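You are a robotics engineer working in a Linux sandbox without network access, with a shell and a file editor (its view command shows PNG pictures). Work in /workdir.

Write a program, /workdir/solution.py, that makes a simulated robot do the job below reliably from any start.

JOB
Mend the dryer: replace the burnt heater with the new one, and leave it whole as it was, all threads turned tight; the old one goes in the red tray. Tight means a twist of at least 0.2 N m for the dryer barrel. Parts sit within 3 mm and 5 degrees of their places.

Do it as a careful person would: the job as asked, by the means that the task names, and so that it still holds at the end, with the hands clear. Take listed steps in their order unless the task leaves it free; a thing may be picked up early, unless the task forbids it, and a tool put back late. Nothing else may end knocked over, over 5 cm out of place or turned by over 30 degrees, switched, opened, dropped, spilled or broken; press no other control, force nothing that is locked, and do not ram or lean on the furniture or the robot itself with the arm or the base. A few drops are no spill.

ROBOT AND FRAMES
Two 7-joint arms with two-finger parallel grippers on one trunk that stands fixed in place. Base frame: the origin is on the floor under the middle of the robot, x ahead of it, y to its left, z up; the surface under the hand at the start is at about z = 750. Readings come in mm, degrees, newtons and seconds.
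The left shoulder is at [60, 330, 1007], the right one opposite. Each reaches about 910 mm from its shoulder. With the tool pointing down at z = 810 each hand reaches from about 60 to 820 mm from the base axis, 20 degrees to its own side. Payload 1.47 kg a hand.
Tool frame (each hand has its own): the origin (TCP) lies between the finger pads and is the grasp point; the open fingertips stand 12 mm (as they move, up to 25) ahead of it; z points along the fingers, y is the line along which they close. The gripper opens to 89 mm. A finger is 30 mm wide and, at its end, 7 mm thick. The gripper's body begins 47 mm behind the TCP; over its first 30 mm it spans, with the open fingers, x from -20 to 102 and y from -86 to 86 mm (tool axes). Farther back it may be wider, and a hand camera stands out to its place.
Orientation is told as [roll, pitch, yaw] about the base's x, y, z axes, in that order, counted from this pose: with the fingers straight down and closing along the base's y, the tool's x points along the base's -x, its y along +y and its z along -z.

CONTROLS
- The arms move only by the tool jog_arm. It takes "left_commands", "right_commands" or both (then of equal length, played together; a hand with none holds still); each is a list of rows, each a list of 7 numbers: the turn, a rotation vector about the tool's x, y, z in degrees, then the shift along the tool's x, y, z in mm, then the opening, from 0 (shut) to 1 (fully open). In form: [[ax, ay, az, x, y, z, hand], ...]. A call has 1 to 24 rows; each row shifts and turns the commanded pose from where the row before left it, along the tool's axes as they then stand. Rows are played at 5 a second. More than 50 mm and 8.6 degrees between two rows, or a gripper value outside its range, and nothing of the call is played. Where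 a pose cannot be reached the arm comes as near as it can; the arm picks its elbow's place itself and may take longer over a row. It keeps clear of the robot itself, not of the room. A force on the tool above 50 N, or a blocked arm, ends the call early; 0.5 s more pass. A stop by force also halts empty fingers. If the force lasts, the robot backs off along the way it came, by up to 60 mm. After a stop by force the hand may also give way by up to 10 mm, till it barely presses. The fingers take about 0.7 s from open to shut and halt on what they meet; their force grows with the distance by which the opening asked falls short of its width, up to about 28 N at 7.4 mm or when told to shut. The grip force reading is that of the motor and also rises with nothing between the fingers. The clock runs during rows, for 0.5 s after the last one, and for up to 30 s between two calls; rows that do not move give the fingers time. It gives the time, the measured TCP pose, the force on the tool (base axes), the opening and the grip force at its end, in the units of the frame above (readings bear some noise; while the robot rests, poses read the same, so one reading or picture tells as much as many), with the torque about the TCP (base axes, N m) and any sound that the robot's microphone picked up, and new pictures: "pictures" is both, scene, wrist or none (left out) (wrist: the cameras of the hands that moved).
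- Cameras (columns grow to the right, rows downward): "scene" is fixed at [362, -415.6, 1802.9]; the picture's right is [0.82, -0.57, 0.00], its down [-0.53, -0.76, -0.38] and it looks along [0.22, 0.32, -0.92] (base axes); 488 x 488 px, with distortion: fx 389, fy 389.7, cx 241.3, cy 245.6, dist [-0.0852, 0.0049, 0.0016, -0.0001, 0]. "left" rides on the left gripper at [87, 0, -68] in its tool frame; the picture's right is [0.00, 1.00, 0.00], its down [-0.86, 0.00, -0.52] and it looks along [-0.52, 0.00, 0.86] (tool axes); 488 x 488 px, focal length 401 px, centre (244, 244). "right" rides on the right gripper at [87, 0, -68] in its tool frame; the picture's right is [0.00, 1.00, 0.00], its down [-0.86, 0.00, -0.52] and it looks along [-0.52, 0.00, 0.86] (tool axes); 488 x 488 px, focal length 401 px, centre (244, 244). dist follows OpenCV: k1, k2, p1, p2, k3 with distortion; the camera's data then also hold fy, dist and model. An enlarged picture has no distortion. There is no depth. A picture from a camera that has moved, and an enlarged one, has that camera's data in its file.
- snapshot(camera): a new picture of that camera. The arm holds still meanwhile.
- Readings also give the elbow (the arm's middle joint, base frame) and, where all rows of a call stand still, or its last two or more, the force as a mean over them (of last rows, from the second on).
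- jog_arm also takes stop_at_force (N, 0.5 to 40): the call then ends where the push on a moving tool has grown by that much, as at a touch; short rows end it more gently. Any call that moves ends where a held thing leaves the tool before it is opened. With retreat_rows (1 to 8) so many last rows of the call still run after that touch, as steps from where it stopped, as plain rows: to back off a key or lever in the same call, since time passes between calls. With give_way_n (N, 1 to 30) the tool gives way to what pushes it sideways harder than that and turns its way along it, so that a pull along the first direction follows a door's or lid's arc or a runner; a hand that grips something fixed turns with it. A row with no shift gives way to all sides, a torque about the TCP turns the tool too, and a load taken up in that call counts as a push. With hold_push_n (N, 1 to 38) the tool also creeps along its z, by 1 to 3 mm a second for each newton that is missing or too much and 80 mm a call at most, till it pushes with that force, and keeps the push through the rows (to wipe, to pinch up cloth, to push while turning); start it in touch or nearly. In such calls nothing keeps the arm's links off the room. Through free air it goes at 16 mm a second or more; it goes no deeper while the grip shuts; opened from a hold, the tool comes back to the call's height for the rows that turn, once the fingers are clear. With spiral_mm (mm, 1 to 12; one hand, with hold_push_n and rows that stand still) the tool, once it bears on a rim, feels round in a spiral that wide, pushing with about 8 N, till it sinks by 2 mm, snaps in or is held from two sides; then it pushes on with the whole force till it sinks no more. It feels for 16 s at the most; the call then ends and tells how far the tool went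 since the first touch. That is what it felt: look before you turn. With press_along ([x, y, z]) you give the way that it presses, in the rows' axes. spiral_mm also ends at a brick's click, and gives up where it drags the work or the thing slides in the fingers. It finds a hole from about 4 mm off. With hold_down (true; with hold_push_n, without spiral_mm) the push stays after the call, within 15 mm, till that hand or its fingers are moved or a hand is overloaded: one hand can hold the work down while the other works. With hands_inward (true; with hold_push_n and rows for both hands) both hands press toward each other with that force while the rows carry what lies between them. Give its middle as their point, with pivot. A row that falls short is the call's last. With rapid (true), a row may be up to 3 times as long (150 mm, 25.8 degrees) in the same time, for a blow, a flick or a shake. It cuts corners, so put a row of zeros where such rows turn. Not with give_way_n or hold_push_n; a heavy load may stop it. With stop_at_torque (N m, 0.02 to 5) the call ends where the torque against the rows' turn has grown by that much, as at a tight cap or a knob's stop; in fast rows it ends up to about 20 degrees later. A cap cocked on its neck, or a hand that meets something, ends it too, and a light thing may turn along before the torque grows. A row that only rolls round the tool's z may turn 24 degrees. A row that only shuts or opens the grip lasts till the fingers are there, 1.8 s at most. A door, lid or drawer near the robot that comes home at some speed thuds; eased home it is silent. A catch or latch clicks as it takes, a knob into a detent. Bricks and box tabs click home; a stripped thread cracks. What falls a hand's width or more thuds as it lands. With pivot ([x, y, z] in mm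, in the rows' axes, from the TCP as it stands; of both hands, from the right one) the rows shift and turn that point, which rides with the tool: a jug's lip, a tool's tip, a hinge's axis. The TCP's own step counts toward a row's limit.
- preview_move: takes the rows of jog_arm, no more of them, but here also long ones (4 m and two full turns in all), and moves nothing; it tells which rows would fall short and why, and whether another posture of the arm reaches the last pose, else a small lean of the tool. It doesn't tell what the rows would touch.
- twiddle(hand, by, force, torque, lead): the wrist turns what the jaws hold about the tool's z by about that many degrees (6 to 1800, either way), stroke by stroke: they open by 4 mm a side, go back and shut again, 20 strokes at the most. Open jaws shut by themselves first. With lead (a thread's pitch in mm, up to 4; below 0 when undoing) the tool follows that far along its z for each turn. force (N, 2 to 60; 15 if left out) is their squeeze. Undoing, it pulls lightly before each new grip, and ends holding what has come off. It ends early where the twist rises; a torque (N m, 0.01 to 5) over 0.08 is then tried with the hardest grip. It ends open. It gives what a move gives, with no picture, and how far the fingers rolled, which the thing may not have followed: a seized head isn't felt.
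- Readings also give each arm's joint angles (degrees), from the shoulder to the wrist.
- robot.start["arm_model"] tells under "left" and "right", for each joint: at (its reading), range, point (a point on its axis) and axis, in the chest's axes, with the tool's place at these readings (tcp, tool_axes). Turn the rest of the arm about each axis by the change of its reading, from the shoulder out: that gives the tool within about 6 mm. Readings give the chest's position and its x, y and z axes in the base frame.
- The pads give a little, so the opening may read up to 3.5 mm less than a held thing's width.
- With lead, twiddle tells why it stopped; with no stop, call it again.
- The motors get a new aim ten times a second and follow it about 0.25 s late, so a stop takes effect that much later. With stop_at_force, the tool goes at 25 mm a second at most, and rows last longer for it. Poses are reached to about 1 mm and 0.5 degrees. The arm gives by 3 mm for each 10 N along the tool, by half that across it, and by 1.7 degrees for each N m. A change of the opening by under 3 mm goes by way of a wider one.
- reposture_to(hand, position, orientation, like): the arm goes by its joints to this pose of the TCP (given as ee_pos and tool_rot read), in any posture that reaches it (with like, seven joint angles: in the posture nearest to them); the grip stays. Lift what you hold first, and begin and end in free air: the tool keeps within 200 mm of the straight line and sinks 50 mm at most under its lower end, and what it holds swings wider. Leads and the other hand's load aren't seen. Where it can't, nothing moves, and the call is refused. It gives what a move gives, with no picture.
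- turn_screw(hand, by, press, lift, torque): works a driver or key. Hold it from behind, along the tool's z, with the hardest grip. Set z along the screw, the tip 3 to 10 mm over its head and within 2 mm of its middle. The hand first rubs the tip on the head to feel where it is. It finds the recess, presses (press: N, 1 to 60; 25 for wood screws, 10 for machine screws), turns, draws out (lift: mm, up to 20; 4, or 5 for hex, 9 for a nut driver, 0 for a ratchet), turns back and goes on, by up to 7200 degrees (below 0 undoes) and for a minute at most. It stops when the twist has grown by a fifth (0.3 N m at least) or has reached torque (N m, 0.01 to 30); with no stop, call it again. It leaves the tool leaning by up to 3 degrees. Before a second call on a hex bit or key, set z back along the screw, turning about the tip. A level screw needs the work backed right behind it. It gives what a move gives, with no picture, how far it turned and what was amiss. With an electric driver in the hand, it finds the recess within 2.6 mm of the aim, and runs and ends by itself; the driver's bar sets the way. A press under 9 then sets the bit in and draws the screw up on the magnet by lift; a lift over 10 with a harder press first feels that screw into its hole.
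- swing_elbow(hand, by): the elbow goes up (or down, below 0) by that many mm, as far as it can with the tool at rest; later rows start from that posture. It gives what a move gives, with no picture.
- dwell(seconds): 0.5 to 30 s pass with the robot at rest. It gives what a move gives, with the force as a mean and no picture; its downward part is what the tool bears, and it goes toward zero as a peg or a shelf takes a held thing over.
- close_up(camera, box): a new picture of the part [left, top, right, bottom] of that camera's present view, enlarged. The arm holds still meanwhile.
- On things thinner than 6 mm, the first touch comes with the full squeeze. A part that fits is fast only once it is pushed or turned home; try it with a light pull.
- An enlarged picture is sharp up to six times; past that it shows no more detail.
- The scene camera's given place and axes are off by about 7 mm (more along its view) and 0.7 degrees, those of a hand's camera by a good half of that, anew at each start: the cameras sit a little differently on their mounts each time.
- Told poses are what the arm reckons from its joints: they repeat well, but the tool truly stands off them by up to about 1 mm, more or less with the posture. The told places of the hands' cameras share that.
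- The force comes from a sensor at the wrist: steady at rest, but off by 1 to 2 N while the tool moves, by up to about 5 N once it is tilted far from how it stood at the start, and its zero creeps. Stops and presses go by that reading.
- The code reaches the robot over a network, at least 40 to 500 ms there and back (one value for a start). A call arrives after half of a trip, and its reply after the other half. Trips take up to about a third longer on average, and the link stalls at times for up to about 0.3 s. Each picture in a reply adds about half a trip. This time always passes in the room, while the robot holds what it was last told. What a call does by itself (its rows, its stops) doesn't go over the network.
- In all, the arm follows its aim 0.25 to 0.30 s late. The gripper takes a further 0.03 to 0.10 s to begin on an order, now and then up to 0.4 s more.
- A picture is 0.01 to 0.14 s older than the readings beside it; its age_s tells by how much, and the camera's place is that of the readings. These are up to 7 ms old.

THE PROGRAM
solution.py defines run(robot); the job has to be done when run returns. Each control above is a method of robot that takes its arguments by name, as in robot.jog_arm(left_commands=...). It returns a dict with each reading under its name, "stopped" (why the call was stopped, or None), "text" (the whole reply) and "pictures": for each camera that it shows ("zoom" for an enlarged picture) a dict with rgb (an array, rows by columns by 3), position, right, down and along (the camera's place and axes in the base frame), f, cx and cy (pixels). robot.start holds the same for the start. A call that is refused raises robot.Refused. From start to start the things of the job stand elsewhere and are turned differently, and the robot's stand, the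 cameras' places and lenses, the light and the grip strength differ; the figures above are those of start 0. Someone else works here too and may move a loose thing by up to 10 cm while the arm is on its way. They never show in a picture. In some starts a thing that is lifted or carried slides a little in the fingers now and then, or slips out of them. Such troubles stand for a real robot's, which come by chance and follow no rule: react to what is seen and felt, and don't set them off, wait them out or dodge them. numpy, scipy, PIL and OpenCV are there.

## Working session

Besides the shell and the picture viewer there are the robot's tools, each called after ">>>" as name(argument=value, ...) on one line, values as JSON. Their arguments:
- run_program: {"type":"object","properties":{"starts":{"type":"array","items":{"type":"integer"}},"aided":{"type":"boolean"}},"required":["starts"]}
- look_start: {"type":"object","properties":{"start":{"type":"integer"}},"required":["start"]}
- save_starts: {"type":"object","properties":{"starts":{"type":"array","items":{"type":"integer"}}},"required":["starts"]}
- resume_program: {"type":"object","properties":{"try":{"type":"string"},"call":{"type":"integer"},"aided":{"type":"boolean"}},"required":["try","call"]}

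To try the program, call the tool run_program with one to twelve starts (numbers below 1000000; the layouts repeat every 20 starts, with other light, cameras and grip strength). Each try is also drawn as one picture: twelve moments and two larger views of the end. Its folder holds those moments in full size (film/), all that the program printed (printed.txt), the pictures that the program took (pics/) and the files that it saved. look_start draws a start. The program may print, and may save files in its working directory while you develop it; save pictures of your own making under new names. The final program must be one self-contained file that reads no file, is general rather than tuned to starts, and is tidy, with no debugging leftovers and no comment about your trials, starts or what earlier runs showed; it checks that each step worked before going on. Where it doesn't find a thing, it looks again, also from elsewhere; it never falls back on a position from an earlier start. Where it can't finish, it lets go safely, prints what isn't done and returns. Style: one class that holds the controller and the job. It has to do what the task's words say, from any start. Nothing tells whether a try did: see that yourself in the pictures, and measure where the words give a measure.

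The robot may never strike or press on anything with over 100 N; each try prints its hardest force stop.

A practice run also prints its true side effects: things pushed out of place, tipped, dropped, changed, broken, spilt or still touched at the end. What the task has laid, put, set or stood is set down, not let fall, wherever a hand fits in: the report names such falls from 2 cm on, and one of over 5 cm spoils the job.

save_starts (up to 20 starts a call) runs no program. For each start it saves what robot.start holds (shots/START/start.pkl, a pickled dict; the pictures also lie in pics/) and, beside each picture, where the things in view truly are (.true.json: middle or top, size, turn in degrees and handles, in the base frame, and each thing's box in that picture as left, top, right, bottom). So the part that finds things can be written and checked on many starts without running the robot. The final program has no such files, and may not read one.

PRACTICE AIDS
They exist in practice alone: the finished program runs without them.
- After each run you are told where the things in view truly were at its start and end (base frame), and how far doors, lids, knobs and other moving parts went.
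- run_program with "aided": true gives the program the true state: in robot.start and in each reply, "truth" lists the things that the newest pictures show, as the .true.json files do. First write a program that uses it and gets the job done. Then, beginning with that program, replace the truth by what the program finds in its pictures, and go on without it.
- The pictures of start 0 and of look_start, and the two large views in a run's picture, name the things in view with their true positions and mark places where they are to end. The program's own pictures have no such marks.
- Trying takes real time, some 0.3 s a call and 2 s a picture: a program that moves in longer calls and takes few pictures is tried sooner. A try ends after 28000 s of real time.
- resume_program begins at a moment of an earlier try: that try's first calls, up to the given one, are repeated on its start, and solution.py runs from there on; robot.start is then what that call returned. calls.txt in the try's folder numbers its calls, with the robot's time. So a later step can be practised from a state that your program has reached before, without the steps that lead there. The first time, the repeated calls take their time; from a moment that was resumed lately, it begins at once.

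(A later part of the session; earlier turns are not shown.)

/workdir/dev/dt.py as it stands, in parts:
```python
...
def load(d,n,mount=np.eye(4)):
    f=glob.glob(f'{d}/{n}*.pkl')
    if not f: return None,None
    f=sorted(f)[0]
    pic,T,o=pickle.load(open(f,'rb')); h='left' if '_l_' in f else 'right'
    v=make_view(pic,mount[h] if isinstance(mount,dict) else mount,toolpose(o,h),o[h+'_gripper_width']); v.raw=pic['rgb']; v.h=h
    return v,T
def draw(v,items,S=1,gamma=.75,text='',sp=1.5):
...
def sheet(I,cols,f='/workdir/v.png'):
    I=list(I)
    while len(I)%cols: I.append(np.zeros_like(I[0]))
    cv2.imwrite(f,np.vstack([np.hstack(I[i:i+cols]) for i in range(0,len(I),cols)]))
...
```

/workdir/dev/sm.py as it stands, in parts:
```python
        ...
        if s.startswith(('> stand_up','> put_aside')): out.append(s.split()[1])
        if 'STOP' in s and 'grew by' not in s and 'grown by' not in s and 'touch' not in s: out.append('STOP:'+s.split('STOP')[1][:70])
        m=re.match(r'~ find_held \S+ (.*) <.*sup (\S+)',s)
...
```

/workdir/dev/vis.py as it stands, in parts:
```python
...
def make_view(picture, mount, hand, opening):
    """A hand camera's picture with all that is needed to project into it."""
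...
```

>>> run_program(starts=[1,27,40,42,43,44,45,46,48,50,56,57], aided=true)

```text
start 1: the program ran to its end; ended at 664 s after 326 calls; force stops 0; side effects: none; picture: runs/017_start1/film.png
truly, at the start (base frame, mm): new heater middle [571.0, 146.0, 782.0], turned 157.0 degrees; front grille middle [480.0, -85.0, 874.0], turned -90.0 degrees; dryer barrel middle [480.0, -85.0, 849.0], turned -90.0 degrees; dryer nozzle middle [480.0, -85.0, 903.0], turned -90.0 degrees; red tray top [548.0, -334.0, 754.0], turned -81.0 degrees; spare dryer body middle [480.0, -144.0, 793.0], turned -90.0 degrees; heater board middle [518.0, 120.0, 754.0], turned -104.0 degrees; dryer jig middle [480.0, -130.0, 775.0], turned -90.0 degrees; red tray middle [548.0, -334.0, 765.0], turned -81.0 degrees; spray trigger middle [736.0, -130.0, 917.0], turned to -0.0 degrees (shut 0.0, open 20.0)
truly, at the end (base frame, mm): new heater middle [481.0, -86.0, 838.0], turned 149.0 degrees; front grille middle [481.0, -86.0, 874.0], turned -91.0 degrees; dryer barrel middle [481.0, -86.0, 849.0], turned -93.0 degrees; dryer nozzle middle [481.0, -86.0, 903.0], turned -93.0 degrees; burnt heater middle [546.0, -304.0, 778.0], turned -104.0 degrees; red tray top [548.0, -333.0, 754.0], turned -81.0 degrees; red tray middle [548.0, -333.0, 765.0], turned -81.0 degrees; mug middle [660.0, -595.0, 792.0], turned -125.0 degrees; spare dryer body middle [480.0, -144.0, 793.0], turned -91.0 degrees; dryer jig middle [480.0, -130.0, 775.0], turned -90.0 degrees
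truly, parts that move: spray trigger turns from 0 (shut) to 20 (open) degrees: -0 at the start, -0 to -0 on the way, -0 at the end; kettle switch turns from 0 (shut) to 14 (open) degrees: 0 at the start, 0 to 0 on the way, 0 at the end; middle desk drawer slides from 0 (shut) to 350 (open) mm: 0 at the start, 0 to 0 on the way, 0 at the end; top pedestal drawer slides from 0 (shut) to 350 (open) mm: 0 at the start, 0 to 0 on the way, 0 at the end; kettle lid turns from 0 (shut) to 80 (open) degrees: -0 at the start, -0 to -0 on the way, -0 at the end; left desk drawer slides from 0 (shut) to 350 (open) mm: 0 at the start, 0 to 0 on the way, 0 at the end

start 27: the program ran to its end; ended at 607 s after 308 calls; force stops 0; side effects: none; picture: runs/017_start27/film.png
truly, at the start (base frame, mm): new heater middle [493.0, 106.0, 774.0], turned -173.0 degrees; front grille middle [530.0, -35.0, 874.0], turned -90.0 degrees; dryer barrel middle [530.0, -35.0, 849.0], turned -90.0 degrees; dryer nozzle middle [530.0, -35.0, 903.0], turned -90.0 degrees; burnt heater middle [530.0, -35.0, 838.0], turned -90.0 degrees; red tray top [586.0, -286.0, 754.0], turned -88.0 degrees; red tray middle [586.0, -286.0, 765.0], turned -88.0 degrees; spare dryer body middle [530.0, -94.0, 793.0], turned -90.0 degrees; dryer jig middle [530.0, -80.0, 775.0], turned -90.0 degrees; spray trigger middle [786.0, -80.0, 917.0], turned to -0.0 degrees (shut 0.0, open 20.0)
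truly, at the end (base frame, mm): new heater middle [531.0, -35.0, 838.0], turned 148.0 degrees; front grille middle [531.0, -36.0, 874.0], turned -91.0 degrees; dryer barrel middle [531.0, -35.0, 849.0], turned -93.0 degrees; dryer nozzle middle [531.0, -35.0, 903.0], turned -93.0 degrees; burnt heater middle [585.0, -287.0, 778.0], turned 169.0 degrees; red tray top [586.0, -286.0, 754.0], turned -88.0 degrees; red tray middle [586.0, -286.0, 765.0], turned -88.0 degrees; heater board middle [603.0, 243.0, 754.0], turned -68.0 degrees; mug middle [710.0, -545.0, 792.0], turned -125.0 degrees
truly, parts that move: spray trigger turns from 0 (shut) to 20 (open) degrees: -0 at the start, -0 to -0 on the way, -0 at the end; kettle switch turns from 0 (shut) to 14 (open) degrees: 0 at the start, 0 to 0 on the way, 0 at the end; middle desk drawer slides from 0 (shut) to 350 (open) mm: 0 at the start, 0 to 0 on the way, 0 at the end; top pedestal drawer slides from 0 (shut) to 350 (open) mm: 0 at the start, 0 to 0 on the way, 0 at the end; left desk drawer slides from 0 (shut) to 350 (open) mm: 0 at the start, 0 to 0 on the way, 0 at the end

start 40: the program ran to its end; ended at 549 s after 320 calls; force stops 0; side effects: none; picture: runs/017_start40/film.png
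truly, at the start (base frame, mm): new heater middle [507.0, 184.0, 779.0], turned -28.0 degrees; front grille middle [480.0, 15.0, 874.0], turned -90.0 degrees; dryer barrel middle [480.0, 15.0, 849.0], turned -90.0 degrees; dryer nozzle middle [480.0, 15.0, 903.0], turned -90.0 degrees; red tray top [551.0, -240.0, 754.0], turned -97.0 degrees; spare dryer body middle [480.0, -44.0, 793.0], turned -90.0 degrees; dryer jig middle [480.0, -30.0, 775.0], turned -90.0 degrees; red tray middle [551.0, -240.0, 765.0], turned -97.0 degrees; spray trigger middle [736.0, -30.0, 917.0], turned to -0.0 degrees (shut 0.0, open 20.0); spray bottle middle [715.0, -36.0, 853.0], turned -165.0 degrees
truly, at the end (base frame, mm): new heater middle [481.0, 15.0, 838.0], turned -31.0 degrees; front grille middle [481.0, 16.0, 874.0], turned -90.0 degrees; dryer barrel middle [481.0, 15.0, 849.0], turned -107.0 degrees; dryer nozzle middle [481.0, 15.0, 903.0], turned -107.0 degrees; burnt heater middle [553.0, -241.0, 778.0], turned -109.0 degrees; red tray top [552.0, -240.0, 754.0], turned -97.0 degrees; red tray middle [552.0, -240.0, 765.0], turned -97.0 degrees; mug middle [660.0, -495.0, 792.0], turned -125.0 degrees; heater board middle [552.0, 246.0, 754.0], turned -99.0 degrees; coaster middle [430.0, -670.0, 753.0], turned -78.0 degrees; teaspoon middle [555.0, -700.0, 757.0], turned 98.0 degrees
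truly, parts that move: spray trigger turns from 0 (shut) to 20 (open) degrees: -0 at the start, -0 to -0 on the way, -0 at the end; kettle switch turns from 0 (shut) to 14 (open) degrees: 0 at the start, 0 to 0 on the way, 0 at the end; middle desk drawer slides from 0 (shut) to 350 (open) mm: 0 at the start, 0 to 0 on the way, 0 at the end; kettle lid turns from 0 (shut) to 80 (open) degrees: -0 at the start, -0 to -0 on the way, -0 at the end; left desk drawer slides from 0 (shut) to 350 (open) mm: 0 at the start, 0 to 0 on the way, 0 at the end

start 42: the program ran to its end; ended at 692 s after 300 calls; force stops 0; side effects: none; picture: runs/017_start42/film.png
truly, at the start (base frame, mm): new heater middle [418.0, 86.0, 774.0], turned 86.0 degrees; front grille middle [480.0, -35.0, 874.0], turned -90.0 degrees; dryer barrel middle [480.0, -35.0, 849.0], turned -90.0 degrees; dryer nozzle middle [480.0, -35.0, 903.0], turned -90.0 degrees; burnt heater middle [480.0, -35.0, 838.0], turned -90.0 degrees; red tray top [551.0, -298.0, 754.0], turned -86.0 degrees; spare dryer body middle [480.0, -94.0, 793.0], turned -90.0 degrees; heater board middle [530.0, 191.0, 754.0], turned -73.0 degrees; dryer jig middle [480.0, -80.0, 775.0], turned -90.0 degrees
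truly, at the end (base frame, mm): new heater middle [480.0, -35.0, 838.0], turned 90.0 degrees; heat shield middle [480.0, -35.0, 844.0], turned -95.0 degrees; front grille middle [480.0, -35.0, 874.0], turned -95.0 degrees; dryer barrel middle [395.0, -285.0, 795.0], turned -90.0 degrees; dryer nozzle middle [395.0, -285.0, 849.0], turned -90.0 degrees; burnt heater middle [553.0, -298.0, 778.0], turned -103.0 degrees; red tray top [552.0, -298.0, 754.0], turned -86.0 degrees; red tray middle [552.0, -298.0, 765.0], turned -86.0 degrees; mug middle [660.0, -545.0, 792.0], turned -125.0 degrees; heater board middle [530.0, 191.0, 754.0], turned -73.0 degrees; coaster middle [430.0, -720.0, 753.0], turned -78.0 degrees
truly, parts that move: spray trigger turns from 0 (shut) to 20 (open) degrees: -0 at the start, -0 to -0 on the way, -0 at the end; kettle switch turns from 0 (shut) to 14 (open) degrees: 0 at the start, 0 to 0 on the way, 0 at the end; middle desk drawer slides from 0 (shut) to 350 (open) mm: 0 at the start, 0 to 0 on the way, 0 at the end; top pedestal drawer slides from 0 (shut) to 350 (open) mm: 0 at the start, 0 to 0 on the way, 0 at the end; left desk drawer slides from 0 (shut) to 350 (open) mm: 0 at the start, 0 to 0 on the way, 0 at the end
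Stopped because the new heater is nowhere to be seen. Not done: refit the heat shield; refit the grille; screw the barrel on tight.

start 43: the program ran to its end; ended at 495 s after 313 calls; force stops 0; side effects: hd shield is still touched; hd grille is still touched; picture: runs/017_start43/film.png
truly, at the start (base frame, mm): new heater middle [686.0, 120.0, 774.0], turned 115.0 degrees; front grille middle [580.0, -35.0, 874.0], turned -90.0 degrees; dryer barrel middle [580.0, -35.0, 849.0], turned -90.0 degrees; dryer nozzle middle [580.0, -35.0, 903.0], turned -90.0 degrees; red tray top [652.0, -310.0, 754.0], turned -91.0 degrees; spare dryer body middle [580.0, -94.0, 793.0], turned -90.0 degrees; heater board middle [590.0, 178.0, 754.0], turned -96.0 degrees
truly, at the end (base frame, mm): new heater middle [579.0, -36.0, 838.0], turned 100.0 degrees; heat shield middle [495.0, -434.0, 929.0], turned -95.0 degrees; front grille middle [495.0, -434.0, 958.0], turned -94.0 degrees; dryer barrel middle [495.0, -285.0, 795.0], turned -90.0 degrees; dryer nozzle middle [495.0, -285.0, 849.0], turned -90.0 degrees; burnt heater middle [651.0, -310.0, 778.0], turned -114.0 degrees; red tray top [652.0, -310.0, 754.0], turned -91.0 degrees; red tray middle [652.0, -310.0, 765.0], turned -91.0 degrees; mug middle [760.0, -545.0, 792.0], turned -125.0 degrees; coaster middle [530.0, -720.0, 753.0], turned -78.0 degrees; teaspoon middle [655.0, -750.0, 757.0], turned 98.0 degrees; middle desk drawer middle [620.0, -252.0, 628.0], slid to 0.0 (shut 0.0, open 350.0); teaspoon middle [700.0, -745.0, 757.0], turned 94.0 degrees; dryer jig middle [580.0, -80.0, 775.0], turned -90.0 degrees; spare dryer body middle [580.0, -94.0, 793.0], turned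 -89.0 degrees; mug middle [800.0, -685.0, 792.0], turned -140.0 degrees
truly, parts that move: spray trigger turns from 0 (shut) to 20 (open) degrees: -0 at the start, -0 to -0 on the way, -0 at the end; kettle switch turns from 0 (shut) to 14 (open) degrees: 0 at the start, 0 to 0 on the way, 0 at the end; middle desk drawer slides from 0 (shut) to 350 (open) mm: 0 at the start, 0 to 0 on the way, 0 at the end; top pedestal drawer slides from 0 (shut) to 350 (open) mm: 0 at the start, 0 to 0 on the way, 0 at the end; kettle lid turns from 0 (shut) to 80 (open) degrees: -0 at the start, -0 to -0 on the way, -0 at the end; left desk drawer slides from 0 (shut) to 350 (open) mm: 0 at the start, 0 to 0 on the way, 0 at the end
Stopped because the right arm fell short of its goal. Not done: refit the heat shield; refit the grille; screw the barrel on tight.
The right hand is not clear, because the right arm fell short of its goal.

start 44: the program ran to its end; ended at 553 s after 306 calls; force stops 0; side effects: none; picture: runs/017_start44/film.png
truly, at the start (base frame, mm): new heater middle [479.0, 238.0, 782.0], turned 174.0 degrees; front grille middle [430.0, -35.0, 874.0], turned -90.0 degrees; dryer barrel middle [430.0, -35.0, 849.0], turned -90.0 degrees; dryer nozzle middle [430.0, -35.0, 903.0], turned -90.0 degrees; red tray top [501.0, -287.0, 754.0], turned -87.0 degrees; spare dryer body middle [430.0, -94.0, 793.0], turned -90.0 degrees; dryer jig middle [430.0, -80.0, 775.0], turned -90.0 degrees; red tray middle [501.0, -287.0, 765.0], turned -87.0 degrees; spray trigger middle [686.0, -80.0, 917.0], turned to -0.0 degrees (shut 0.0, open 20.0); heater board middle [518.0, 241.0, 754.0], turned -84.0 degrees
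truly, at the end (base frame, mm): new heater middle [431.0, -34.0, 838.0], turned 150.0 degrees; front grille middle [430.0, -34.0, 874.0], turned -91.0 degrees; dryer barrel middle [431.0, -34.0, 849.0], turned -91.0 degrees; dryer nozzle middle [431.0, -34.0, 903.0], turned -91.0 degrees; burnt heater middle [499.0, -286.0, 778.0], turned 114.0 degrees; red tray top [501.0, -287.0, 754.0], turned -87.0 degrees; red tray middle [501.0, -287.0, 765.0], turned -87.0 degrees; mug middle [610.0, -545.0, 792.0], turned -125.0 degrees; heater board middle [518.0, 241.0, 754.0], turned -84.0 degrees; coaster middle [380.0, -720.0, 753.0], turned -78.0 degrees
truly, parts that move: spray trigger turns from 0 (shut) to 20 (open) degrees: -0 at the start, -0 to -0 on the way, -0 at the end; kettle switch turns from 0 (shut) to 14 (open) degrees: 0 at the start, 0 to 0 on the way, 0 at the end; kettle lid turns from 0 (shut) to 80 (open) degrees: -0 at the start, -0 to -0 on the way, -0 at the end; middle desk drawer slides from 0 (shut) to 350 (open) mm: 0 at the start, 0 to 0 on the way, 0 at the end; left desk drawer slides from 0 (shut) to 350 (open) mm: 0 at the start, 0 to 0 on the way, 0 at the end

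start 45: the program ran to its end; ended at 637 s after 303 calls; force stops 0; side effects: none; picture: runs/017_start45/film.png
truly, at the start (base frame, mm): new heater middle [573.0, 175.0, 774.0], turned 142.0 degrees; front grille middle [630.0, 15.0, 874.0], turned -90.0 degrees; dryer barrel middle [630.0, 15.0, 849.0], turned -90.0 degrees; dryer nozzle middle [630.0, 15.0, 903.0], turned -90.0 degrees; red tray top [716.0, -241.0, 754.0], turned -96.0 degrees
truly, at the end (base frame, mm): new heater middle [631.0, 16.0, 838.0], turned 89.0 degrees; front grille middle [631.0, 16.0, 874.0], turned -91.0 degrees; dryer barrel middle [631.0, 15.0, 849.0], turned -92.0 degrees; dryer nozzle middle [631.0, 15.0, 903.0], turned -92.0 degrees; burnt heater middle [715.0, -242.0, 778.0], turned -109.0 degrees; red tray top [716.0, -241.0, 754.0], turned -96.0 degrees; heater board middle [679.0, 290.0, 754.0], turned -103.0 degrees; coaster middle [580.0, -670.0, 753.0], turned -78.0 degrees
truly, parts that move: kettle switch turns from 0 (shut) to 14 (open) degrees: 0 at the start, 0 to 0 on the way, 0 at the end; middle desk drawer slides from 0 (shut) to 350 (open) mm: 0 at the start, 0 to 0 on the way, 0 at the end; top pedestal drawer slides from 0 (shut) to 350 (open) mm: 0 at the start, 0 to 0 on the way, 0 at the end; left desk drawer slides from 0 (shut) to 350 (open) mm: 0 at the start, 0 to 0 on the way, 0 at the end

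start 46: the program ran to its end; ended at 605 s after 312 calls; force stops 0; side effects: none; picture: runs/017_start46/film.png
truly, at the start (base frame, mm): new heater middle [587.0, 245.0, 782.0], turned -76.0 degrees; front grille middle [480.0, 65.0, 874.0], turned -90.0 degrees; dryer barrel middle [480.0, 65.0, 849.0], turned -90.0 degrees; dryer nozzle middle [480.0, 65.0, 903.0], turned -90.0 degrees; red tray top [549.0, -198.0, 754.0], turned -97.0 degrees; spare dryer body middle [480.0, 6.0, 793.0], turned -90.0 degrees; heater board middle [545.0, 262.0, 754.0], turned -85.0 degrees; dryer jig middle [480.0, 20.0, 775.0], turned -90.0 degrees; spray trigger middle [736.0, 20.0, 917.0], turned to -0.0 degrees (shut 0.0, open 20.0); red tray middle [549.0, -198.0, 765.0], turned -97.0 degrees
truly, at the end (base frame, mm): new heater middle [481.0, 66.0, 838.0], turned -92.0 degrees; front grille middle [481.0, 66.0, 874.0], turned -91.0 degrees; dryer barrel middle [481.0, 66.0, 849.0], turned -91.0 degrees; dryer nozzle middle [481.0, 66.0, 903.0], turned -91.0 degrees; burnt heater middle [548.0, -199.0, 778.0], turned 109.0 degrees; red tray top [549.0, -198.0, 754.0], turned -97.0 degrees; coaster middle [430.0, -620.0, 753.0], turned -78.0 degrees; heater board middle [545.0, 262.0, 754.0], turned -85.0 degrees; mug middle [660.0, -445.0, 792.0], turned -125.0 degrees; teaspoon middle [555.0, -650.0, 757.0], turned 98.0 degrees; red tray middle [549.0, -198.0, 765.0], turned -97.0 degrees; teaspoon middle [600.0, -645.0, 757.0], turned 94.0 degrees; remote mute button middle [466.0, -738.0, 769.0], slid to -0.0 (shut 0.0, open 2.0)
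truly, parts that move: spray trigger turns from 0 (shut) to 20 (open) degrees: -0 at the start, -0 to -0 on the way, -0 at the end; kettle switch turns from 0 (shut) to 14 (open) degrees: 0 at the start, 0 to 0 on the way, 0 at the end; middle desk drawer slides from 0 (shut) to 350 (open) mm: 0 at the start, 0 to 0 on the way, 0 at the end; kettle lid turns from 0 (shut) to 80 (open) degrees: -0 at the start, -0 to -0 on the way, -0 at the end; left desk drawer slides from 0 (shut) to 350 (open) mm: 0 at the start, 0 to 0 on the way, 0 at the end; remote mute button slides from 0 (shut) to 2 (open) mm: -0 at the start, -0 to -0 on the way, -0 at the end

start 48: the program ran to its end; ended at 548 s after 315 calls; force stops 0; side effects: none; picture: runs/017_start48/film.png
truly, at the start (base frame, mm): new heater middle [479.0, 73.0, 778.0], turned 87.0 degrees; front grille middle [480.0, -85.0, 874.0], turned -90.0 degrees; dryer barrel middle [480.0, -85.0, 849.0], turned -90.0 degrees; dryer nozzle middle [480.0, -85.0, 903.0], turned -90.0 degrees; burnt heater middle [480.0, -85.0, 838.0], turned -90.0 degrees; red tray top [545.0, -346.0, 754.0], turned -96.0 degrees; spare dryer body middle [480.0, -144.0, 793.0], turned -90.0 degrees; heater board middle [542.0, 150.0, 754.0], turned -73.0 degrees; red tray middle [545.0, -346.0, 765.0], turned -96.0 degrees; dryer jig middle [480.0, -130.0, 775.0], turned -90.0 degrees
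truly, at the end (base frame, mm): new heater middle [481.0, -86.0, 838.0], turned 149.0 degrees; front grille middle [481.0, -86.0, 874.0], turned -93.0 degrees; dryer barrel middle [481.0, -86.0, 849.0], turned -92.0 degrees; dryer nozzle middle [481.0, -86.0, 903.0], turned -92.0 degrees; burnt heater middle [544.0, -345.0, 778.0], turned 163.0 degrees; red tray top [546.0, -346.0, 754.0], turned -96.0 degrees; red tray middle [546.0, -346.0, 765.0], turned -96.0 degrees; mug middle [660.0, -595.0, 792.0], turned -125.0 degrees; spare dryer body middle [480.0, -144.0, 793.0], turned -91.0 degrees; dryer jig middle [480.0, -130.0, 775.0], turned -90.0 degrees; heater board middle [542.0, 150.0, 754.0], turned -73.0 degrees
truly, parts that move: spray trigger turns from 0 (shut) to 20 (open) degrees: -0 at the start, -0 to -0 on the way, -0 at the end; kettle switch turns from 0 (shut) to 14 (open) degrees: 0 at the start, 0 to 0 on the way, 0 at the end; middle desk drawer slides from 0 (shut) to 350 (open) mm: 0 at the start, 0 to 0 on the way, 0 at the end; left desk drawer slides from 0 (shut) to 350 (open) mm: 0 at the start, 0 to 0 on the way, 0 at the end; kettle lid turns from 0 (shut) to 80 (open) degrees: -0 at the start, -0 to -0 on the way, -0 at the end

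start 50: the program ran to its end; ended at 541 s after 321 calls; force stops 0; side effects: none; picture: runs/017_start50/film.png
truly, at the start (base frame, mm): new heater middle [498.0, 132.0, 780.0], turned 111.0 degrees; front grille middle [480.0, -35.0, 874.0], turned -90.0 degrees; dryer barrel middle [480.0, -35.0, 849.0], turned -90.0 degrees; dryer nozzle middle [480.0, -35.0, 903.0], turned -90.0 degrees; red tray top [557.0, -307.0, 754.0], turned -94.0 degrees; spare dryer body middle [480.0, -94.0, 793.0], turned -90.0 degrees; heater board middle [545.0, 190.0, 754.0], turned -101.0 degrees; dryer jig middle [480.0, -80.0, 775.0], turned -90.0 degrees
truly, at the end (base frame, mm): new heater middle [481.0, -35.0, 838.0], turned 88.0 degrees; front grille middle [482.0, -35.0, 874.0], turned -92.0 degrees; dryer barrel middle [481.0, -35.0, 849.0], turned -95.0 degrees; dryer nozzle middle [481.0, -35.0, 903.0], turned -95.0 degrees; burnt heater middle [558.0, -308.0, 778.0], turned -115.0 degrees; red tray top [557.0, -307.0, 754.0], turned -94.0 degrees; red tray middle [557.0, -307.0, 765.0], turned -94.0 degrees; mug middle [660.0, -545.0, 792.0], turned -125.0 degrees; heater board middle [545.0, 190.0, 754.0], turned -101.0 degrees; coaster middle [430.0, -720.0, 753.0], turned -78.0 degrees
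truly, parts that move: spray trigger turns from 0 (shut) to 20 (open) degrees: -0 at the start, -0 to -0 on the way, -0 at the end; kettle switch turns from 0 (shut) to 14 (open) degrees: 0 at the start, 0 to 0 on the way, 0 at the end; middle desk drawer slides from 0 (shut) to 350 (open) mm: 0 at the start, 0 to 0 on the way, 0 at the end; top pedestal drawer slides from 0 (shut) to 350 (open) mm: 0 at the start, 0 to 0 on the way, 0 at the end; left desk drawer slides from 0 (shut) to 350 (open) mm: 0 at the start, 0 to 0 on the way, 0 at the end; kettle lid turns from 0 (shut) to 80 (open) degrees: -0 at the start, -0 to -0 on the way, -0 at the end

start 56: the program ran to its end; ended at 595 s after 320 calls; force stops 0; side effects: none; picture: runs/017_start56/film.png
truly, at the start (base frame, mm): new heater middle [703.0, 251.0, 782.0], turned 33.0 degrees; front grille middle [630.0, -35.0, 874.0], turned -90.0 degrees; dryer barrel middle [630.0, -35.0, 849.0], turned -90.0 degrees; dryer nozzle middle [630.0, -35.0, 903.0], turned -90.0 degrees; red tray top [684.0, -289.0, 754.0], turned -88.0 degrees; spare dryer body middle [630.0, -94.0, 793.0], turned -90.0 degrees
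truly, at the end (base frame, mm): new heater middle [631.0, -35.0, 838.0], turned 89.0 degrees; front grille middle [631.0, -34.0, 874.0], turned -91.0 degrees; dryer barrel middle [631.0, -35.0, 849.0], turned -90.0 degrees; dryer nozzle middle [631.0, -35.0, 903.0], turned -90.0 degrees; burnt heater middle [683.0, -290.0, 778.0], turned 113.0 degrees; red tray top [684.0, -289.0, 754.0], turned -88.0 degrees
truly, parts that move: kettle switch turns from 0 (shut) to 14 (open) degrees: 0 at the start, 0 to 0 on the way, 0 at the end; middle desk drawer slides from 0 (shut) to 350 (open) mm: 0 at the start, 0 to 0 on the way, 0 at the end; left desk drawer slides from 0 (shut) to 350 (open) mm: 0 at the start, 0 to 0 on the way, 0 at the end; kettle lid turns from 0 (shut) to 80 (open) degrees: -0 at the start, -0 to -0 on the way, -0 at the end

start 57: the program ran to its end; ended at 601 s after 342 calls; force stops 0; side effects: none; picture: runs/017_start57/film.png
truly, at the start (base frame, mm): new heater middle [698.0, 79.0, 774.0], turned 90.0 degrees; front grille middle [580.0, -35.0, 874.0], turned -90.0 degrees; dryer barrel middle [580.0, -35.0, 849.0], turned -90.0 degrees; dryer nozzle middle [580.0, -35.0, 903.0], turned -90.0 degrees; red tray top [654.0, -295.0, 754.0], turned -70.0 degrees; spare dryer body middle [580.0, -94.0, 793.0], turned -90.0 degrees
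truly, at the end (base frame, mm): new heater middle [581.0, -34.0, 838.0], turned 89.0 degrees; front grille middle [581.0, -34.0, 874.0], turned -91.0 degrees; dryer barrel middle [581.0, -34.0, 849.0], turned -91.0 degrees; dryer nozzle middle [581.0, -34.0, 903.0], turned -91.0 degrees; burnt heater middle [654.0, -296.0, 778.0], turned 129.0 degrees; red tray top [654.0, -295.0, 754.0], turned -70.0 degrees; red tray middle [654.0, -295.0, 765.0], turned -70.0 degrees
truly, parts that move: spray trigger turns from 0 (shut) to 20 (open) degrees: -0 at the start, -0 to -0 on the way, -0 at the end; kettle switch turns from 0 (shut) to 14 (open) degrees: 0 at the start, 0 to 0 on the way, 0 at the end; middle desk drawer slides from 0 (shut) to 350 (open) mm: 0 at the start, 0 to 0 on the way, 0 at the end; top pedestal drawer slides from 0 (shut) to 350 (open) mm: 0 at the start, 0 to 0 on the way, 0 at the end; kettle lid turns from 0 (shut) to 80 (open) degrees: -0 at the start, -0 to -0 on the way, -0 at the end
```

```bash
cd /workdir/dev; python sm.py 017; echo; awk '/^> refit_shield/{f=1} f' ../runs/017_start42/log.txt | grep -v "^ *\.[0-9]" | cut -c1-160 | grep -v "> check_grasp\|> inspect\|> carry\|> close_on\|> pick" | head -34
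```

```text
017_start1 t664 barr0.74 heat0.70 burn0.82 new 0.79 | STOP: stopped in row 9 (right hand): the force on the tool changed by as mu; STOP: stopped in row 9 (right hand): the force on the tool changed by as mu; STOP: stopped in row 9 (right hand): the force on the tool changed by as mu; STOP: stopped in row 11 (left hand): the force on the tool changed by as mu; STOP: stopped in row 3 (right hand): the force on the tool changed by as mu; STOP: stopped in row 10 (right hand): the force on the tool changed by as m; ledge; STOP: stopped in row 10 (right hand): the force on the tool changed by as m; ledge; STOP: stopped in row 6 (right hand): the force on the tool changed by as mu
017_start27 t607 barr0.84 heat0.84 burn0.80 new 0.80 | STOP: stopped in row 10 (right hand): the force on the tool changed by as m; STOP: stopped in row 10 (right hand): the force on the tool changed by as m; STOP: stopped in row 9 (right hand): the force on the tool changed by as mu; STOP: stopped in row 12 (left hand): the force on the tool changed by as mu; STOP: stopped in row 4 (right hand): the force on the tool changed by as mu; STOP: stopped in row 17 (right hand): the force on the tool changed by as m
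017_start40 t549 barr0.79 heat0.72 burn0.84 new 0.78 | STOP: stopped in row 10 (right hand): the force on the tool changed by as m; STOP: stopped in row 9 (right hand): the force on the tool changed by as mu; STOP: stopped in row 9 (right hand): the force on the tool changed by as mu; STOP: stopped in row 12 (left hand): the force on the tool changed by as mu; STOP: stopped in row 4 (right hand): the force on the tool changed by as mu; STOP: stopped in row 15 (right hand): the force on the tool changed by as m; ledge; STOP: stopped in row 5 (right hand): the force on the tool changed by as mu
017_start42 t692 barr0.84 heat0.72 burn0.80 new 0.70 | STOP: stopped in row 10 (right hand): the force on the tool changed by as m; STOP: stopped in row 9 (right hand): the force on the tool changed by as mu; STOP: stopped in row 8 (right hand): the force on the tool changed by as mu; slide 6 [fit_new_heater]; STOP: stopped in row 11 (left hand): the force on the tool changed by as mu; STOP: stopped in row 3 (right hand): the force on the tool changed by as mu; [refit_shield] 'the heat shield does not sit on the dryer'); [refit_shield] 'the new heater is nowhere to be seen')
017_start43 t495 barr0.82 heat0.60 burn0.90 new 0.79 | STOP: stopped in row 9 (right hand): the force on the tool changed by as mu; slide 7 [take_off heat shield]; STOP: stopped in row 11 (right hand): the force on the tool changed by as m; STOP: stopped in row 8 (right hand): the force on the tool changed by as mu; STOP: stopped in row 11 (left hand): the force on the tool changed by as mu; STOP: stopped in row 22 (right hand): the force on the tool changed by as m; ledge; STOP: stopped in row 4 (right hand): the force on the tool changed by as mu; ledge; STOP: stopped in row 4 (right hand): the force on the tool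 changed by as mu; ledge; STOP: stopped in row 4 (right hand): the force on the tool changed by as mu; ledge; STOP: stopped in row 4 (right hand): the force on the tool changed by as mu; ledge; STOP: stopped in row 4 (right hand): the force on the tool changed by as mu; ledge; STOP: stopped in row 4 (right hand): the force on the tool changed by as mu; ledge; STOP: stopped in row 4 (right hand): the force on the tool changed by as mu; ledge; STOP: stopped in row 4 (right hand): the force on the tool changed by as mu; ledge; STOP: stopped in row 4 (right hand): the force on the tool changed by as mu; ledge; STOP: stopped in row 4 (right hand): the force on the tool changed by as mu; ledge; STOP: stopped in row 4 (right hand): the force on the tool changed by as mu; ledge; [refit_shield] 'the heat shield does not go onto its seat'); put_aside; STOP: stopped in row 24 (right hand): the force on the tool changed by as m; [put_aside] 'the right arm fell short of its goal'); put_aside
017_start44 t553 barr0.80 heat0.76 burn0.83 new 0.76 | STOP: stopped in row 9 (right hand): the force on the tool changed by as mu; STOP: stopped in row 10 (right hand): the force on the tool changed by as m; STOP: stopped in row 9 (right hand): the force on the tool changed by as mu; STOP: stopped in row 12 (left hand): the force on the tool changed by as mu; STOP: stopped in row 3 (right hand): the force on the tool changed by as mu; STOP: stopped in row 17 (right hand): the force on the tool changed by as m
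017_start45 t637 barr0.77 heat0.52 burn0.87 new 0.81 | STOP: stopped in row 10 (right hand): the force on the tool changed by as m; STOP: stopped in row 10 (right hand): the force on the tool changed by as m; STOP: stopped in row 10 (right hand): the force on the tool changed by as m; STOP: stopped in row 12 (left hand): the force on the tool changed by as mu; STOP: stopped in row 4 (right hand): the force on the tool changed by as mu; STOP: stopped in row 17 (right hand): the force on the tool changed by as m
017_start46 t605 barr0.79 heat0.74 burn0.69 new 0.72 | STOP: stopped in row 9 (right hand): the force on the tool changed by as mu; STOP: stopped in row 10 (right hand): the force on the tool changed by as m; STOP: stopped in row 9 (right hand): the force on the tool changed by as mu; STOP: stopped in row 12 (left hand): the force on the tool changed by as mu; STOP: stopped in row 3 (right hand): the force on the tool changed by as mu; STOP: stopped in row 17 (right hand): the force on the tool changed by as m
017_start48 t548 barr0.76 heat0.62 burn0.67 new 0.74 | STOP: stopped in row 9 (right hand): the force on the tool changed by as mu; STOP: stopped in row 11 (right hand): the force on the tool changed by as m; STOP: stopped in row 8 (right hand): the force on the tool changed by as mu; STOP: stopped in row 11 (left hand): the force on the tool changed by as mu; STOP: stopped in row 3 (right hand): the force on the tool changed by as mu; STOP: stopped in row 17 (right hand): the force on the tool changed by as m
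017_start50 t541 barr0.75 heat0.85 burn0.89 new 0.77 | STOP: stopped in row 9 (right hand): the force on the tool changed by as mu; STOP: stopped in row 9 (right hand): the force on the tool changed by as mu; STOP: stopped in row 8 (right hand): the force on the tool changed by as mu; STOP: stopped in row 12 (left hand): the force on the tool changed by as mu; STOP: stopped in row 4 (right hand): the force on the tool changed by as mu; STOP: stopped in row 14 (right hand): the force on the tool changed by as m; ledge; STOP: stopped in row 6 (right hand): the force on the tool changed by as mu
017_start56 t595 barr0.72 heat0.82 burn0.88 new 0.79 | STOP: stopped in row 9 (right hand): the force on the tool changed by as mu; STOP: stopped in row 10 (right hand): the force on the tool changed by as m; STOP: stopped in row 9 (right hand): the force on the tool changed by as mu; STOP: stopped in row 12 (left hand): the force on the tool changed by as mu; STOP: stopped in row 4 (right hand): the force on the tool changed by as mu; STOP: stopped in row 14 (right hand): the force on the tool changed by as m; ledge; STOP: stopped in row 7 (right hand): the force on the tool changed by as mu; ledge; STOP: stopped in row 5 (right hand): the force on the tool changed by as mu
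017_start57 t601 barr0.84 heat0.54 burn0.89 new 0.80 | STOP: stopped in row 9 (right hand): the force on the tool changed by as mu; STOP: stopped in row 10 (right hand): the force on the tool changed by as m; STOP: stopped in row 9 (right hand): the force on the tool changed by as mu; STOP: stopped in row 12 (left hand): the force on the tool changed by as mu; [refit_shield] 'the heat shield is not safe in the fingers'); put_aside; STOP: stopped in row 24 (right hand): the force on the tool changed by as m; STOP: stopped in row 22 (right hand): the force on the tool changed by as m; ledge; STOP: stopped in row 10 (right hand): the force on the tool changed by as m; STOP: stopped in row 16 (right hand): the force on the tool changed by as m

> refit_shield right call 193
 > locate right new heater call 193
   ~ find_near v49 new heater <479.6 -35.2 814.1 0.0 0.0 29.8> sup 0.76 err [-0.4 -0.2  0.1] ttilt 0 tyaw 90.0 0.2s
 < locate new heater <479.6 -35.2 814.1 0.0 0.0 29.8> sup 0.76
 > install right heat shield call 196
  > locate right heat shield call 196
    ~ find_near v50 heat shield <395.4 -435.0 749.4 0.0 0.0 -92.4> sup 0.81 err [ 0.4 -0.  -0.1] ttilt 0 tyaw -94.0 0.2s
    ~ find_near v50 tube <394.7 -435.1 750.7 0.0 0.0 -89.8> sup 0.61 err [-0.3 -0.1  1.2] ttilt 0 tyaw -94.0 0.9s
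  < locate heat shield <395.4 -435.0 749.4 0.0 0.0 -92.4> sup 0.81
    ~ find_held v51 heat shield <394.7 -434.9 750.3 -0.0 0.4 -92.4> sup 0.93 err [-0.2  0.1  0.8] ttilt 0 tyaw -94.0 0.8s
    ~ find_held v52 heat shield <394.8 -434.7 779.1 -0.2 0.5 -92.4> sup 0.88 err [ 0.1 -0.6  0.6] ttilt 0 tyaw -94.0 0.7s
   < grasp <-0.7 -0.3 -28.4 -0.3 0.2 -69.8>
  > fit_on right 817.00 1.80 call 208
     ~ find_held v53 heat shield <479.2 -35.2 927.6 0.2 -0.2 -89.8> sup 0.91 err [ 0.1 -0.3  0.1] ttilt 1 tyaw -91.0 0.7s
    < grasp <-0.8 -0.2 -28.1 -0.1 0.1 -69.8>
   < carry_over <479.6 -35.2 817.0 0.0 0.0 -89.9>
    ~ find_held v54 heat shield <479.3 -34.9 871.2 -0.2 0.2 -89.8> sup 0.88 err [-0.6  0.2 -0.3] ttilt 0 tyaw -91.0 0.7s
   < grasp <-0.9 -0.2 -28.2 -0.1 0.3 -69.8>
    ~ find_held v55 heat shield <479.7 -34.8 817.2 0.3 0.3 -90.3> sup 0.84 err [-0.1  0.   0.7] ttilt 0 tyaw -95.0 0.7s
   < grasp <-2.0 -0.3 -28.2 -0.2 0.7 -69.9>
  > locate right heat shield call 223
    ~ find_near v56 heat shield <480.1 -34.5 816.2 0.0 0.0 -94.7> sup 0.84 err [ 0.1  0.5 -0.3] ttilt 0 tyaw -95.0 0.1s
    ~ find_near v56 tube <480.0 -34.5 816.4 0.0 0.0 -90.5> sup 0.56 err [ 0.   0.5 -0.1] ttilt 0 tyaw -95.0 0.1s
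  < locate heat shield <480.1 -34.5 816.2 0.0 0.0 -94.7> sup 0.84
 ! install LookupError('the heat shield does not sit on the dryer')
! refit_shield LookupError('the heat shield does not sit on the dryer')
> refit_shield right call 225
 > locate right new heater call 225
   ~ find_near v57 new heater <473.0 -35.8 816.5 0.0 0.0 48.7> sup 0.30 err [-7.  -0.8  2.5] ttilt 0 tyaw 90.0 0.2s
  ~ find_near v59 new heater <475.9 -59.8 814.4 0.0 0.0 -27.3> sup 0.21 err [ -4.1 -24.8   0.4] ttilt 0 tyaw 90.0 0.3s
  ~ find_near v59 new heater <473.1 -58.1 820.1 0.0 0.0 -26.6> sup 0.23 err [ -6.9 -23.1   6.1] ttilt 0 tyaw 90.0 0.3s
  ~ find_near v59 new heater <469.5 -56.0 826.0 0.0 0.0 -26.1> sup 0.25 err [-10.5 -21.   12. ] ttilt 0 tyaw 90.0 0.3s
  ~ find_near v59 new heater <466.8 -54.3 831.3 0.0 0.0 -25.5> sup 0.22 err [-13.2 -19.3  17.3] ttilt 0 tyaw 90.0 0.4s
  ~ find_near v59 new heater <461.8 -51.5 838.9 0.0 0.0 -25.3> sup 0.19 err [-18.2 -16.5  24.9] ttilt 0 tyaw 90.0 0.4s
```

```bash
cd /workdir/dev; tail -28 ../runs/017_start43/log.txt | cut -c1-260
```

```text
   < grasp <-0.2 0.3 -40.7 -0.2 -0.7 -74.9>
   > feel_ledge right [[-0.1 -0.1  0. ] [ 0.  -0.   0. ]] call 298
    .299 t465 r n3 579.4 -37.8 871.6 | 0.2 0.5 -14.9 F -1.5 1.0 3.2 M -0.06 -0.07 -0.02 w 46.4 J7 -127  
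    .301 t467 r n3 578.8 -37.9 871.6 | 0.3 0.4 -15.0 F 1.2 1.2 0.0 M -0.01 -0.14 -0.02 w 46.4 J7 -127  
   < feel_ledge [ 0.2 -1.   0. ]
   .302 t469 r n3 578.8 -38.2 873.3 | 0.3 0.9 -14.9 F 0.6 2.3 -0.7 M 0.03 -0.01 0.0 w 46.4 J7 -128  
  ! fit_on LookupError('the heat shield does not go onto its seat')
 ! install LookupError('the heat shield does not go onto its seat')
! refit_shield LookupError('the heat shield does not go onto its seat')
> put_aside right call 302
 > free_spot right heat shield call 302
  .303 t470 r n5 578.7 -38.7 957.4 | 0.1 0.9 -14.9 F 0.0 0.4 -0.2 M -0.07 -0.01 -0.01 w 46.4 J7 -129  
  .304 t474 r n13 403.5 -248.8 1089.0 | 0.0 -0.1 -20.4 F 0.1 0.4 -0.3 M -0.04 0.0 -0.01 w 46.4 J7 -152  
 < free_spot [ 495.2 -434.9  750. ]
 .306 t476 r n9 496.2 -434.7 956.9 | 0.0 0.1 -19.9 F 0.4 0.4 -0.1 M -0.06 0.03 0.0 w 46.4 J7 -174  
 .307 t478 r n6 495.4 -434.8 850.2 | 0.0 0.2 -19.9 F -0.1 0.3 -0.3 M -0.04 -0.04 -0.01 w 46.4 J7 -174  
 .308 t484 r n24 496.0 -434.9 804.4 | 0.2 -0.2 -19.9 F 0.3 0.6 0.5 M -0.09 0.04 0.0 w 46.4 J7 -174 STOP stopped in row 24 (right hand): the force on the tool changed by as much as was asked; the 
 .310 t490 r n24 499.8 -436.0 794.0 | -0.1 -1.0 -19.9 F -5.2 1.8 24.3 M -0.03 0.01 -0.02 w 46.4 J7 -174  
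 .311 t492 r n6 500.6 -436.3 789.8 | -0.2 -0.9 -19.9 F -4.8 0.4 27.0 M -0.02 0.13 0.01 w 45.6 J7 -174  
! put_aside RuntimeError('the right arm fell short of its goal')
> withdraw call 311
 .312 t493 l n3 399.9 419.8 1080.3 | -0.1 -0.1 19.9 F -0.4 0.7 0.4 M -0.11 -0.05 0.01 w 55.8 J7 -154  
 > put_aside right call 312
  > free_spot right heat shield call 312
   .313 t495 r n8 498.0 -435.1 940.7 | -0.3 -0.1 -19.9 F 0.0 0.3 -0.4 M -0.05 -0.02 -0.01 w 45.6 J7 -173  
  ! free_spot RuntimeError('the right arm fell short of its goal')
 ! put_aside RuntimeError('the right arm fell short of its goal')
cpu 63.180085481999996
```

```bash
cd /workdir/dev; sed -i "s/and 'touch' not in s/and 'changed by' not in s/" sm.py; cat > lg.sh <<'E'
#!/bin/bash
# lg.sh run pattern nlines : log from the first match on, without jogs
awk -v p="$2" '$0~p{f=1} f' /workdir/runs/$1/log.txt | grep -v "^ *\.[0-9]\|> check_grasp\|> inspect\|> carry\|> close_on\|> pick\|> locate\|> feel_ledge" | cut -c1-150 | head -${3:-30}
E
chmod +x lg.sh; ./lg.sh 017_start43 "^> refit_shield" 30; echo; ./lg.sh 017_start1 "^> discard" 14; echo; grep -h "find_held.*heat shield" ../runs/017_start45/log.txt ../runs/017_start57/log.txt | cut -c1-140
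```

```text
> refit_shield right call 186
   ~ find_near v46 new heater <580.8 -35.1 814.3 0.0 0.0 -30.2> sup 0.80 err [-0.2 -0.1  0.3] ttilt 0 tyaw 90.0 0.2s
 < locate new heater <580.8 -35.1 814.3 0.0 0.0 -30.2> sup 0.80
 > install right heat shield call 189
    ~ find_near v47 heat shield <494.6 -435.5 749.5 0.0 0.0 -93.6> sup 0.88 err [ 0.6 -0.5  0. ] ttilt 0 tyaw -95.0 0.2s
    ~ find_near v47 tube <494.6 -435.4 749.8 0.0 0.0 -90.0> sup 0.60 err [ 0.6 -0.4  0.3] ttilt 0 tyaw -95.0 0.9s
  < locate heat shield <494.6 -435.5 749.5 0.0 0.0 -93.6> sup 0.88
    ~ find_held v48 heat shield <494.8 -435.2 750.0 -0.0 -0.1 -93.6> sup 0.94 err [ 0.8 -0.2  0.5] ttilt 0 tyaw -95.0 0.7s
    ~ find_held v49 heat shield <494.1 -435.5 766.5 -0.1 0.4 -93.6> sup 0.64 err [ 0.3  0.5 13. ] ttilt 0 tyaw -94.0 0.7s
   < grasp <-0.6 0.3 -41.5 -0.2 0.3 -74.8>
  > fit_on right 817.00 1.80 call 202
     ~ find_held v50 heat shield <580.0 -35.2 927.3 -0.5 -0.7 -89.9> sup 0.61 err [-0.3  0.  13.8] ttilt 1 tyaw -90.0 0.8s
    < grasp <-0.2 0.2 -40.7 -0.2 -0.7 -74.9>
   < carry_over <580.8 -35.1 817.0 0.0 0.0 -89.9>
    ~ find_held v51 heat shield <580.2 -35.1 871.9 0.0 0.2 -89.5> sup 0.60 err [ 0.3 -0.1 13.4] ttilt 1 tyaw -90.0 0.8s
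   < grasp <-0.1 0.2 -40.6 -0.2 -0.8 -74.9>
    ~ find_held v52 heat shield <580.2 -34.2 830.4 0.2 0.7 -90.0> sup 0.63 err [ 0.6  0.7 12.9] ttilt 1 tyaw -90.0 0.8s
   < grasp <-0.4 0.3 -41.1 -0.2 -0.2 -74.9>
   < feel_ledge [ 0.1 -1.   0. ]
    ~ find_held v53 heat shield <579.7 -34.8 829.7 -0.0 0.7 -90.0> sup 0.61 err [ 0.   0.2 13.2] ttilt 0 tyaw -90.0 0.8s
   < grasp <-0.5 0.3 -41.6 -0.3 0.4 -74.9>
   < feel_ledge [-1.  -0.2  0. ]
    ~ find_held v54 heat shield <578.5 -34.5 831.1 0.2 -1.0 -89.5> sup 0.63 err [-0.   0.4 13.6] ttilt 1 tyaw -90.0 0.8s
   < grasp <-0.1 0.3 -40.6 -0.2 -0.8 -74.9>
   < feel_ledge [-0.3 -1.   0. ]
    ~ find_held v55 heat shield <578.5 -35.0 831.1 0.1 -0.3 -90.0> sup 0.63 err [ 0.4 -0.  13.6] ttilt 0 tyaw -90.0 0.8s
   < grasp <-0.1 0.3 -40.5 -0.1 -0.9 -74.9>
   < feel_ledge [ 0.4 -0.9  0. ]
    ~ find_held v56 heat shield <578.5 -34.9 830.3 -0.2 0.7 -89.5> sup 0.61 err [ 0.9  0.2 13.8] ttilt 0 tyaw -90.0 0.9s
   < grasp <-0.3 0.3 -41.0 -0.2 -0.3 -74.9>

> discard_burnt_heater right call 96
   ~ find_near v22 burnt heater <478.6 -86.3 814.8 0.0 0.0 -91.8> sup 0.79 err [-0.4 -1.3  0.8] ttilt 0 tyaw -90.0 0.4s
 < locate burnt heater <478.6 -86.3 814.8 0.0 0.0 -91.8> sup 0.79
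   ~ find_held v23 burnt heater <478.2 -86.4 815.2 -0.3 -0.7 -91.5> sup 0.85 err [-1.1 -1.3  1.2] ttilt 0 tyaw -90.0 0.7s
   ~ find_held v24 burnt heater <477.8 -86.9 857.2 -0.5 -1.0 -91.3> sup 0.82 err [-1.6 -0.7  1.2] ttilt 0 tyaw -90.0 0.6s
  < grasp <-0.3 -0.3 -37.3 -0.4 -0.9 -89.3>
 > set_down right [ 547.4 -334.4  754. ] call 112
    ~ find_held v25 burnt heater <546.9 -333.4 792.5 0.4 0.4 -105.1> sup 0.95 err [-1.9 -0.5  1.5] ttilt 1 tyaw -104.0 0.6s
   < grasp <-0.2 -0.3 -37.4 -0.3 -0.8 -89.3>
  < carry_over <547.4 -334.4 754.0 -0.0 0.0 -105.0>
   ~ find_held v26 burnt heater <547.6 -334.2 755.6 0.1 -0.3 -105.1> sup 0.96 err [-1.6 -0.3  1.6] ttilt 1 tyaw -104.0 0.6s
  < grasp <-0.3 -0.3 -37.4 -0.4 -0.7 -89.3>
   ~ find_near v28 burnt heater <546.9 -306.6 754.3 20.2 -11.3 -120.1> sup 0.44 err [ -3.7 -10.8  -1.6] ttilt 0 tyaw -104.0 1.4s
  ~ rough v29 burnt heater standing [ 545. -304.] [ 761. -123.] [ 712. -139.] [ 844. -659.] [ 777. -156.] 6.6s

   ~ find_held v16 heat shield <630.3 14.6 813.6 0.1 0.2 -89.8> sup 0.75 err [ 0.4 -0.4 -2.9] ttilt 0 tyaw -89.0 0.7s
   ~ find_held v18 heat shield <630.7 14.7 893.9 -0.2 2.0 -89.8> sup 0.52 err [ 0.7 -0.2 -1.6] ttilt 0 tyaw -89.0 0.7s
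    ~ find_held v19 heat shield <545.6 -384.4 814.6 0.2 -0.6 -89.8> sup 0.58 err [ 1.3 -0.5 -0.9] ttilt 2 tyaw -89.0 0.6s
   ~ find_held v20 heat shield <544.7 -385.1 749.8 0.2 0.2 -90.1> sup 0.55 err [ 0.8 -0.2 -0.7] ttilt 2 tyaw -90.0 0.7s
    ~ find_held v48 heat shield <544.3 -384.9 749.9 0.0 0.0 -90.5> sup 0.66 err [-0.7  0.1  0.4] ttilt 0 tyaw -90.0 0.6s
    ~ find_held v49 heat shield <544.6 -385.6 779.4 -0.3 -0.2 -90.5> sup 0.63 err [-0.5 -0.5 -0.1] ttilt 0 tyaw -90.0 0.6s
     ~ find_held v50 heat shield <629.4 14.6 925.8 -0.0 0.1 -90.2> sup 0.65 err [ 0.4 -0.4  0.3] ttilt 0 tyaw -89.0 0.5s
    ~ find_held v51 heat shield <630.6 14.7 871.1 -0.1 -0.0 -90.2> sup 0.61 err [ 0.6 -0.2 -0.4] ttilt 0 tyaw -89.0 0.6s
    ~ find_held v52 heat shield <630.0 15.3 817.3 0.0 1.6 -90.3> sup 0.53 err [-0.3  0.3  0.8] ttilt 0 tyaw -90.0 0.6s
   ~ find_held v16 heat shield <580.2 -36.1 817.0 0.1 0.5 -89.5> sup 0.85 err [ 0.5 -0.2  0.5] ttilt 0 tyaw -89.0 0.7s
   ~ find_held v18 heat shield <580.8 -36.5 891.7 0.2 0.7 -89.5> sup 0.76 err [ 1.1 -0.7  0.2] ttilt 0 tyaw -89.0 0.5s
    ~ find_held v19 heat shield <496.7 -435.2 813.5 0.1 -0.4 -90.1> sup 0.75 err [ 0.5 -0.2 -0. ] ttilt 1 tyaw -90.0 0.7s
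   ~ find_held v20 heat shield <495.9 -435.9 750.2 -0.0 -0.0 -90.2> sup 0.69 err [-0.1  0.1 -0.3] ttilt 1 tyaw -90.0 0.6s
    ~ find_held v48 heat shield <495.5 -436.0 750.3 0.1 0.3 -90.4> sup 0.83 err [-0.4  0.   0.8] ttilt 0 tyaw -90.0 0.7s
    ~ find_held v49 heat shield <494.5 -436.0 757.8 -0.5 -0.3 -90.4> sup 0.54 err [-0.7  0.2  5.3] ttilt 0 tyaw -96.0 0.6s
    ~ find_held v53 heat shield <468.0 -164.8 750.2 0.2 0.5 85.9> sup 0.82 err [0.3 0.1 0.7] ttilt 0 tyaw -95.0 0.7s
    ~ find_held v54 heat shield <467.6 -164.7 779.4 0.6 0.8 86.0> sup 0.70 err [ 0.  -0.9 -0.1] ttilt 0 tyaw -95.0 0.5s
     ~ find_held v55 heat shield <581.3 -35.2 925.0 0.1 -0.2 90.3> sup 0.70 err [ 1.2 -0.3 -0.5] ttilt 1 tyaw -91.0 0.6s
    ~ find_held v56 heat shield <580.7 -36.1 870.9 0.0 0.5 90.1> sup 0.68 err [ 0.9 -1.1 -0.6] ttilt 1 tyaw -91.0 0.6s
    ~ find_held v57 heat shield <581.2 -35.8 829.0 -0.0 -0.2 89.9> sup 0.65 err [ 1.2 -0.8 -0.5] ttilt 1 tyaw -91.0 0.7s
    ~ find_held v58 heat shield <580.6 -35.6 816.7 -0.2 0.3 89.8> sup 0.65 err [ 0.8 -0.5 -0.8] ttilt 1 tyaw -91.0 0.6s
```

```bash
cd /workdir/dev; cat > lv.py <<'E'
import pickle,sys,cv2,numpy as np
sys.path.insert(0,'/workdir/dev')
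from dt import *
def views(d):
    V={}
    f=open(f'/workdir/runs/{d}/views.pkl','rb')
    while True:
        try: n,pic,mount,hand,op,T=pickle.load(f)
        except EOFError: break
        pic['rgb']=cv2.imdecode(pic['rgb'],1)
        v=make_view(pic,mount,hand,op); v.raw=pic['rgb']; v.T=T; v.n=n; v.pic=pic; v.mount=mount; V[n]=v
    return V
def fits(d):
    F=[]; f=open(f'/workdir/runs/{d}/fits.pkl','rb')
    while True:
        try: F.append(pickle.load(f))
        except EOFError: return F
import vis
SH={s.name:s for s in vars(vis).values() if isinstance(s,SimpleNamespace) and hasattr(s,'rings') and s is not vis.TUBE}; SH["tube"]=vis.TUBE
if __name__=='__main__':
    I=[]; raw='raw' in sys.argv; S=.75
    for arg in sys.argv[1:]:
        if ':' not in arg: continue
        d,ns=arg.split(':'); V=views(d); F=fits(d)
        for n in map(int,ns.split(',')):
            ff=sorted([f for f in F if f[0]==n and f[2] in SH],key=lambda f:-f[4])[:1]
            I.append(draw(V[n],[] if raw else [(SH[f[2]],f[3]) for f in ff],S=S,sp=2.5,text='%s v%d %s'%(d[9:],n,' '.join('%.2f'%f[4] for f in ff))))
    sheet(I,min(4,len(I)))
E
python lv.py 017_start43:49,52 017_start57:49 017_start45:16,18,51 017_start1:26,28
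```

```text
(no output)
```

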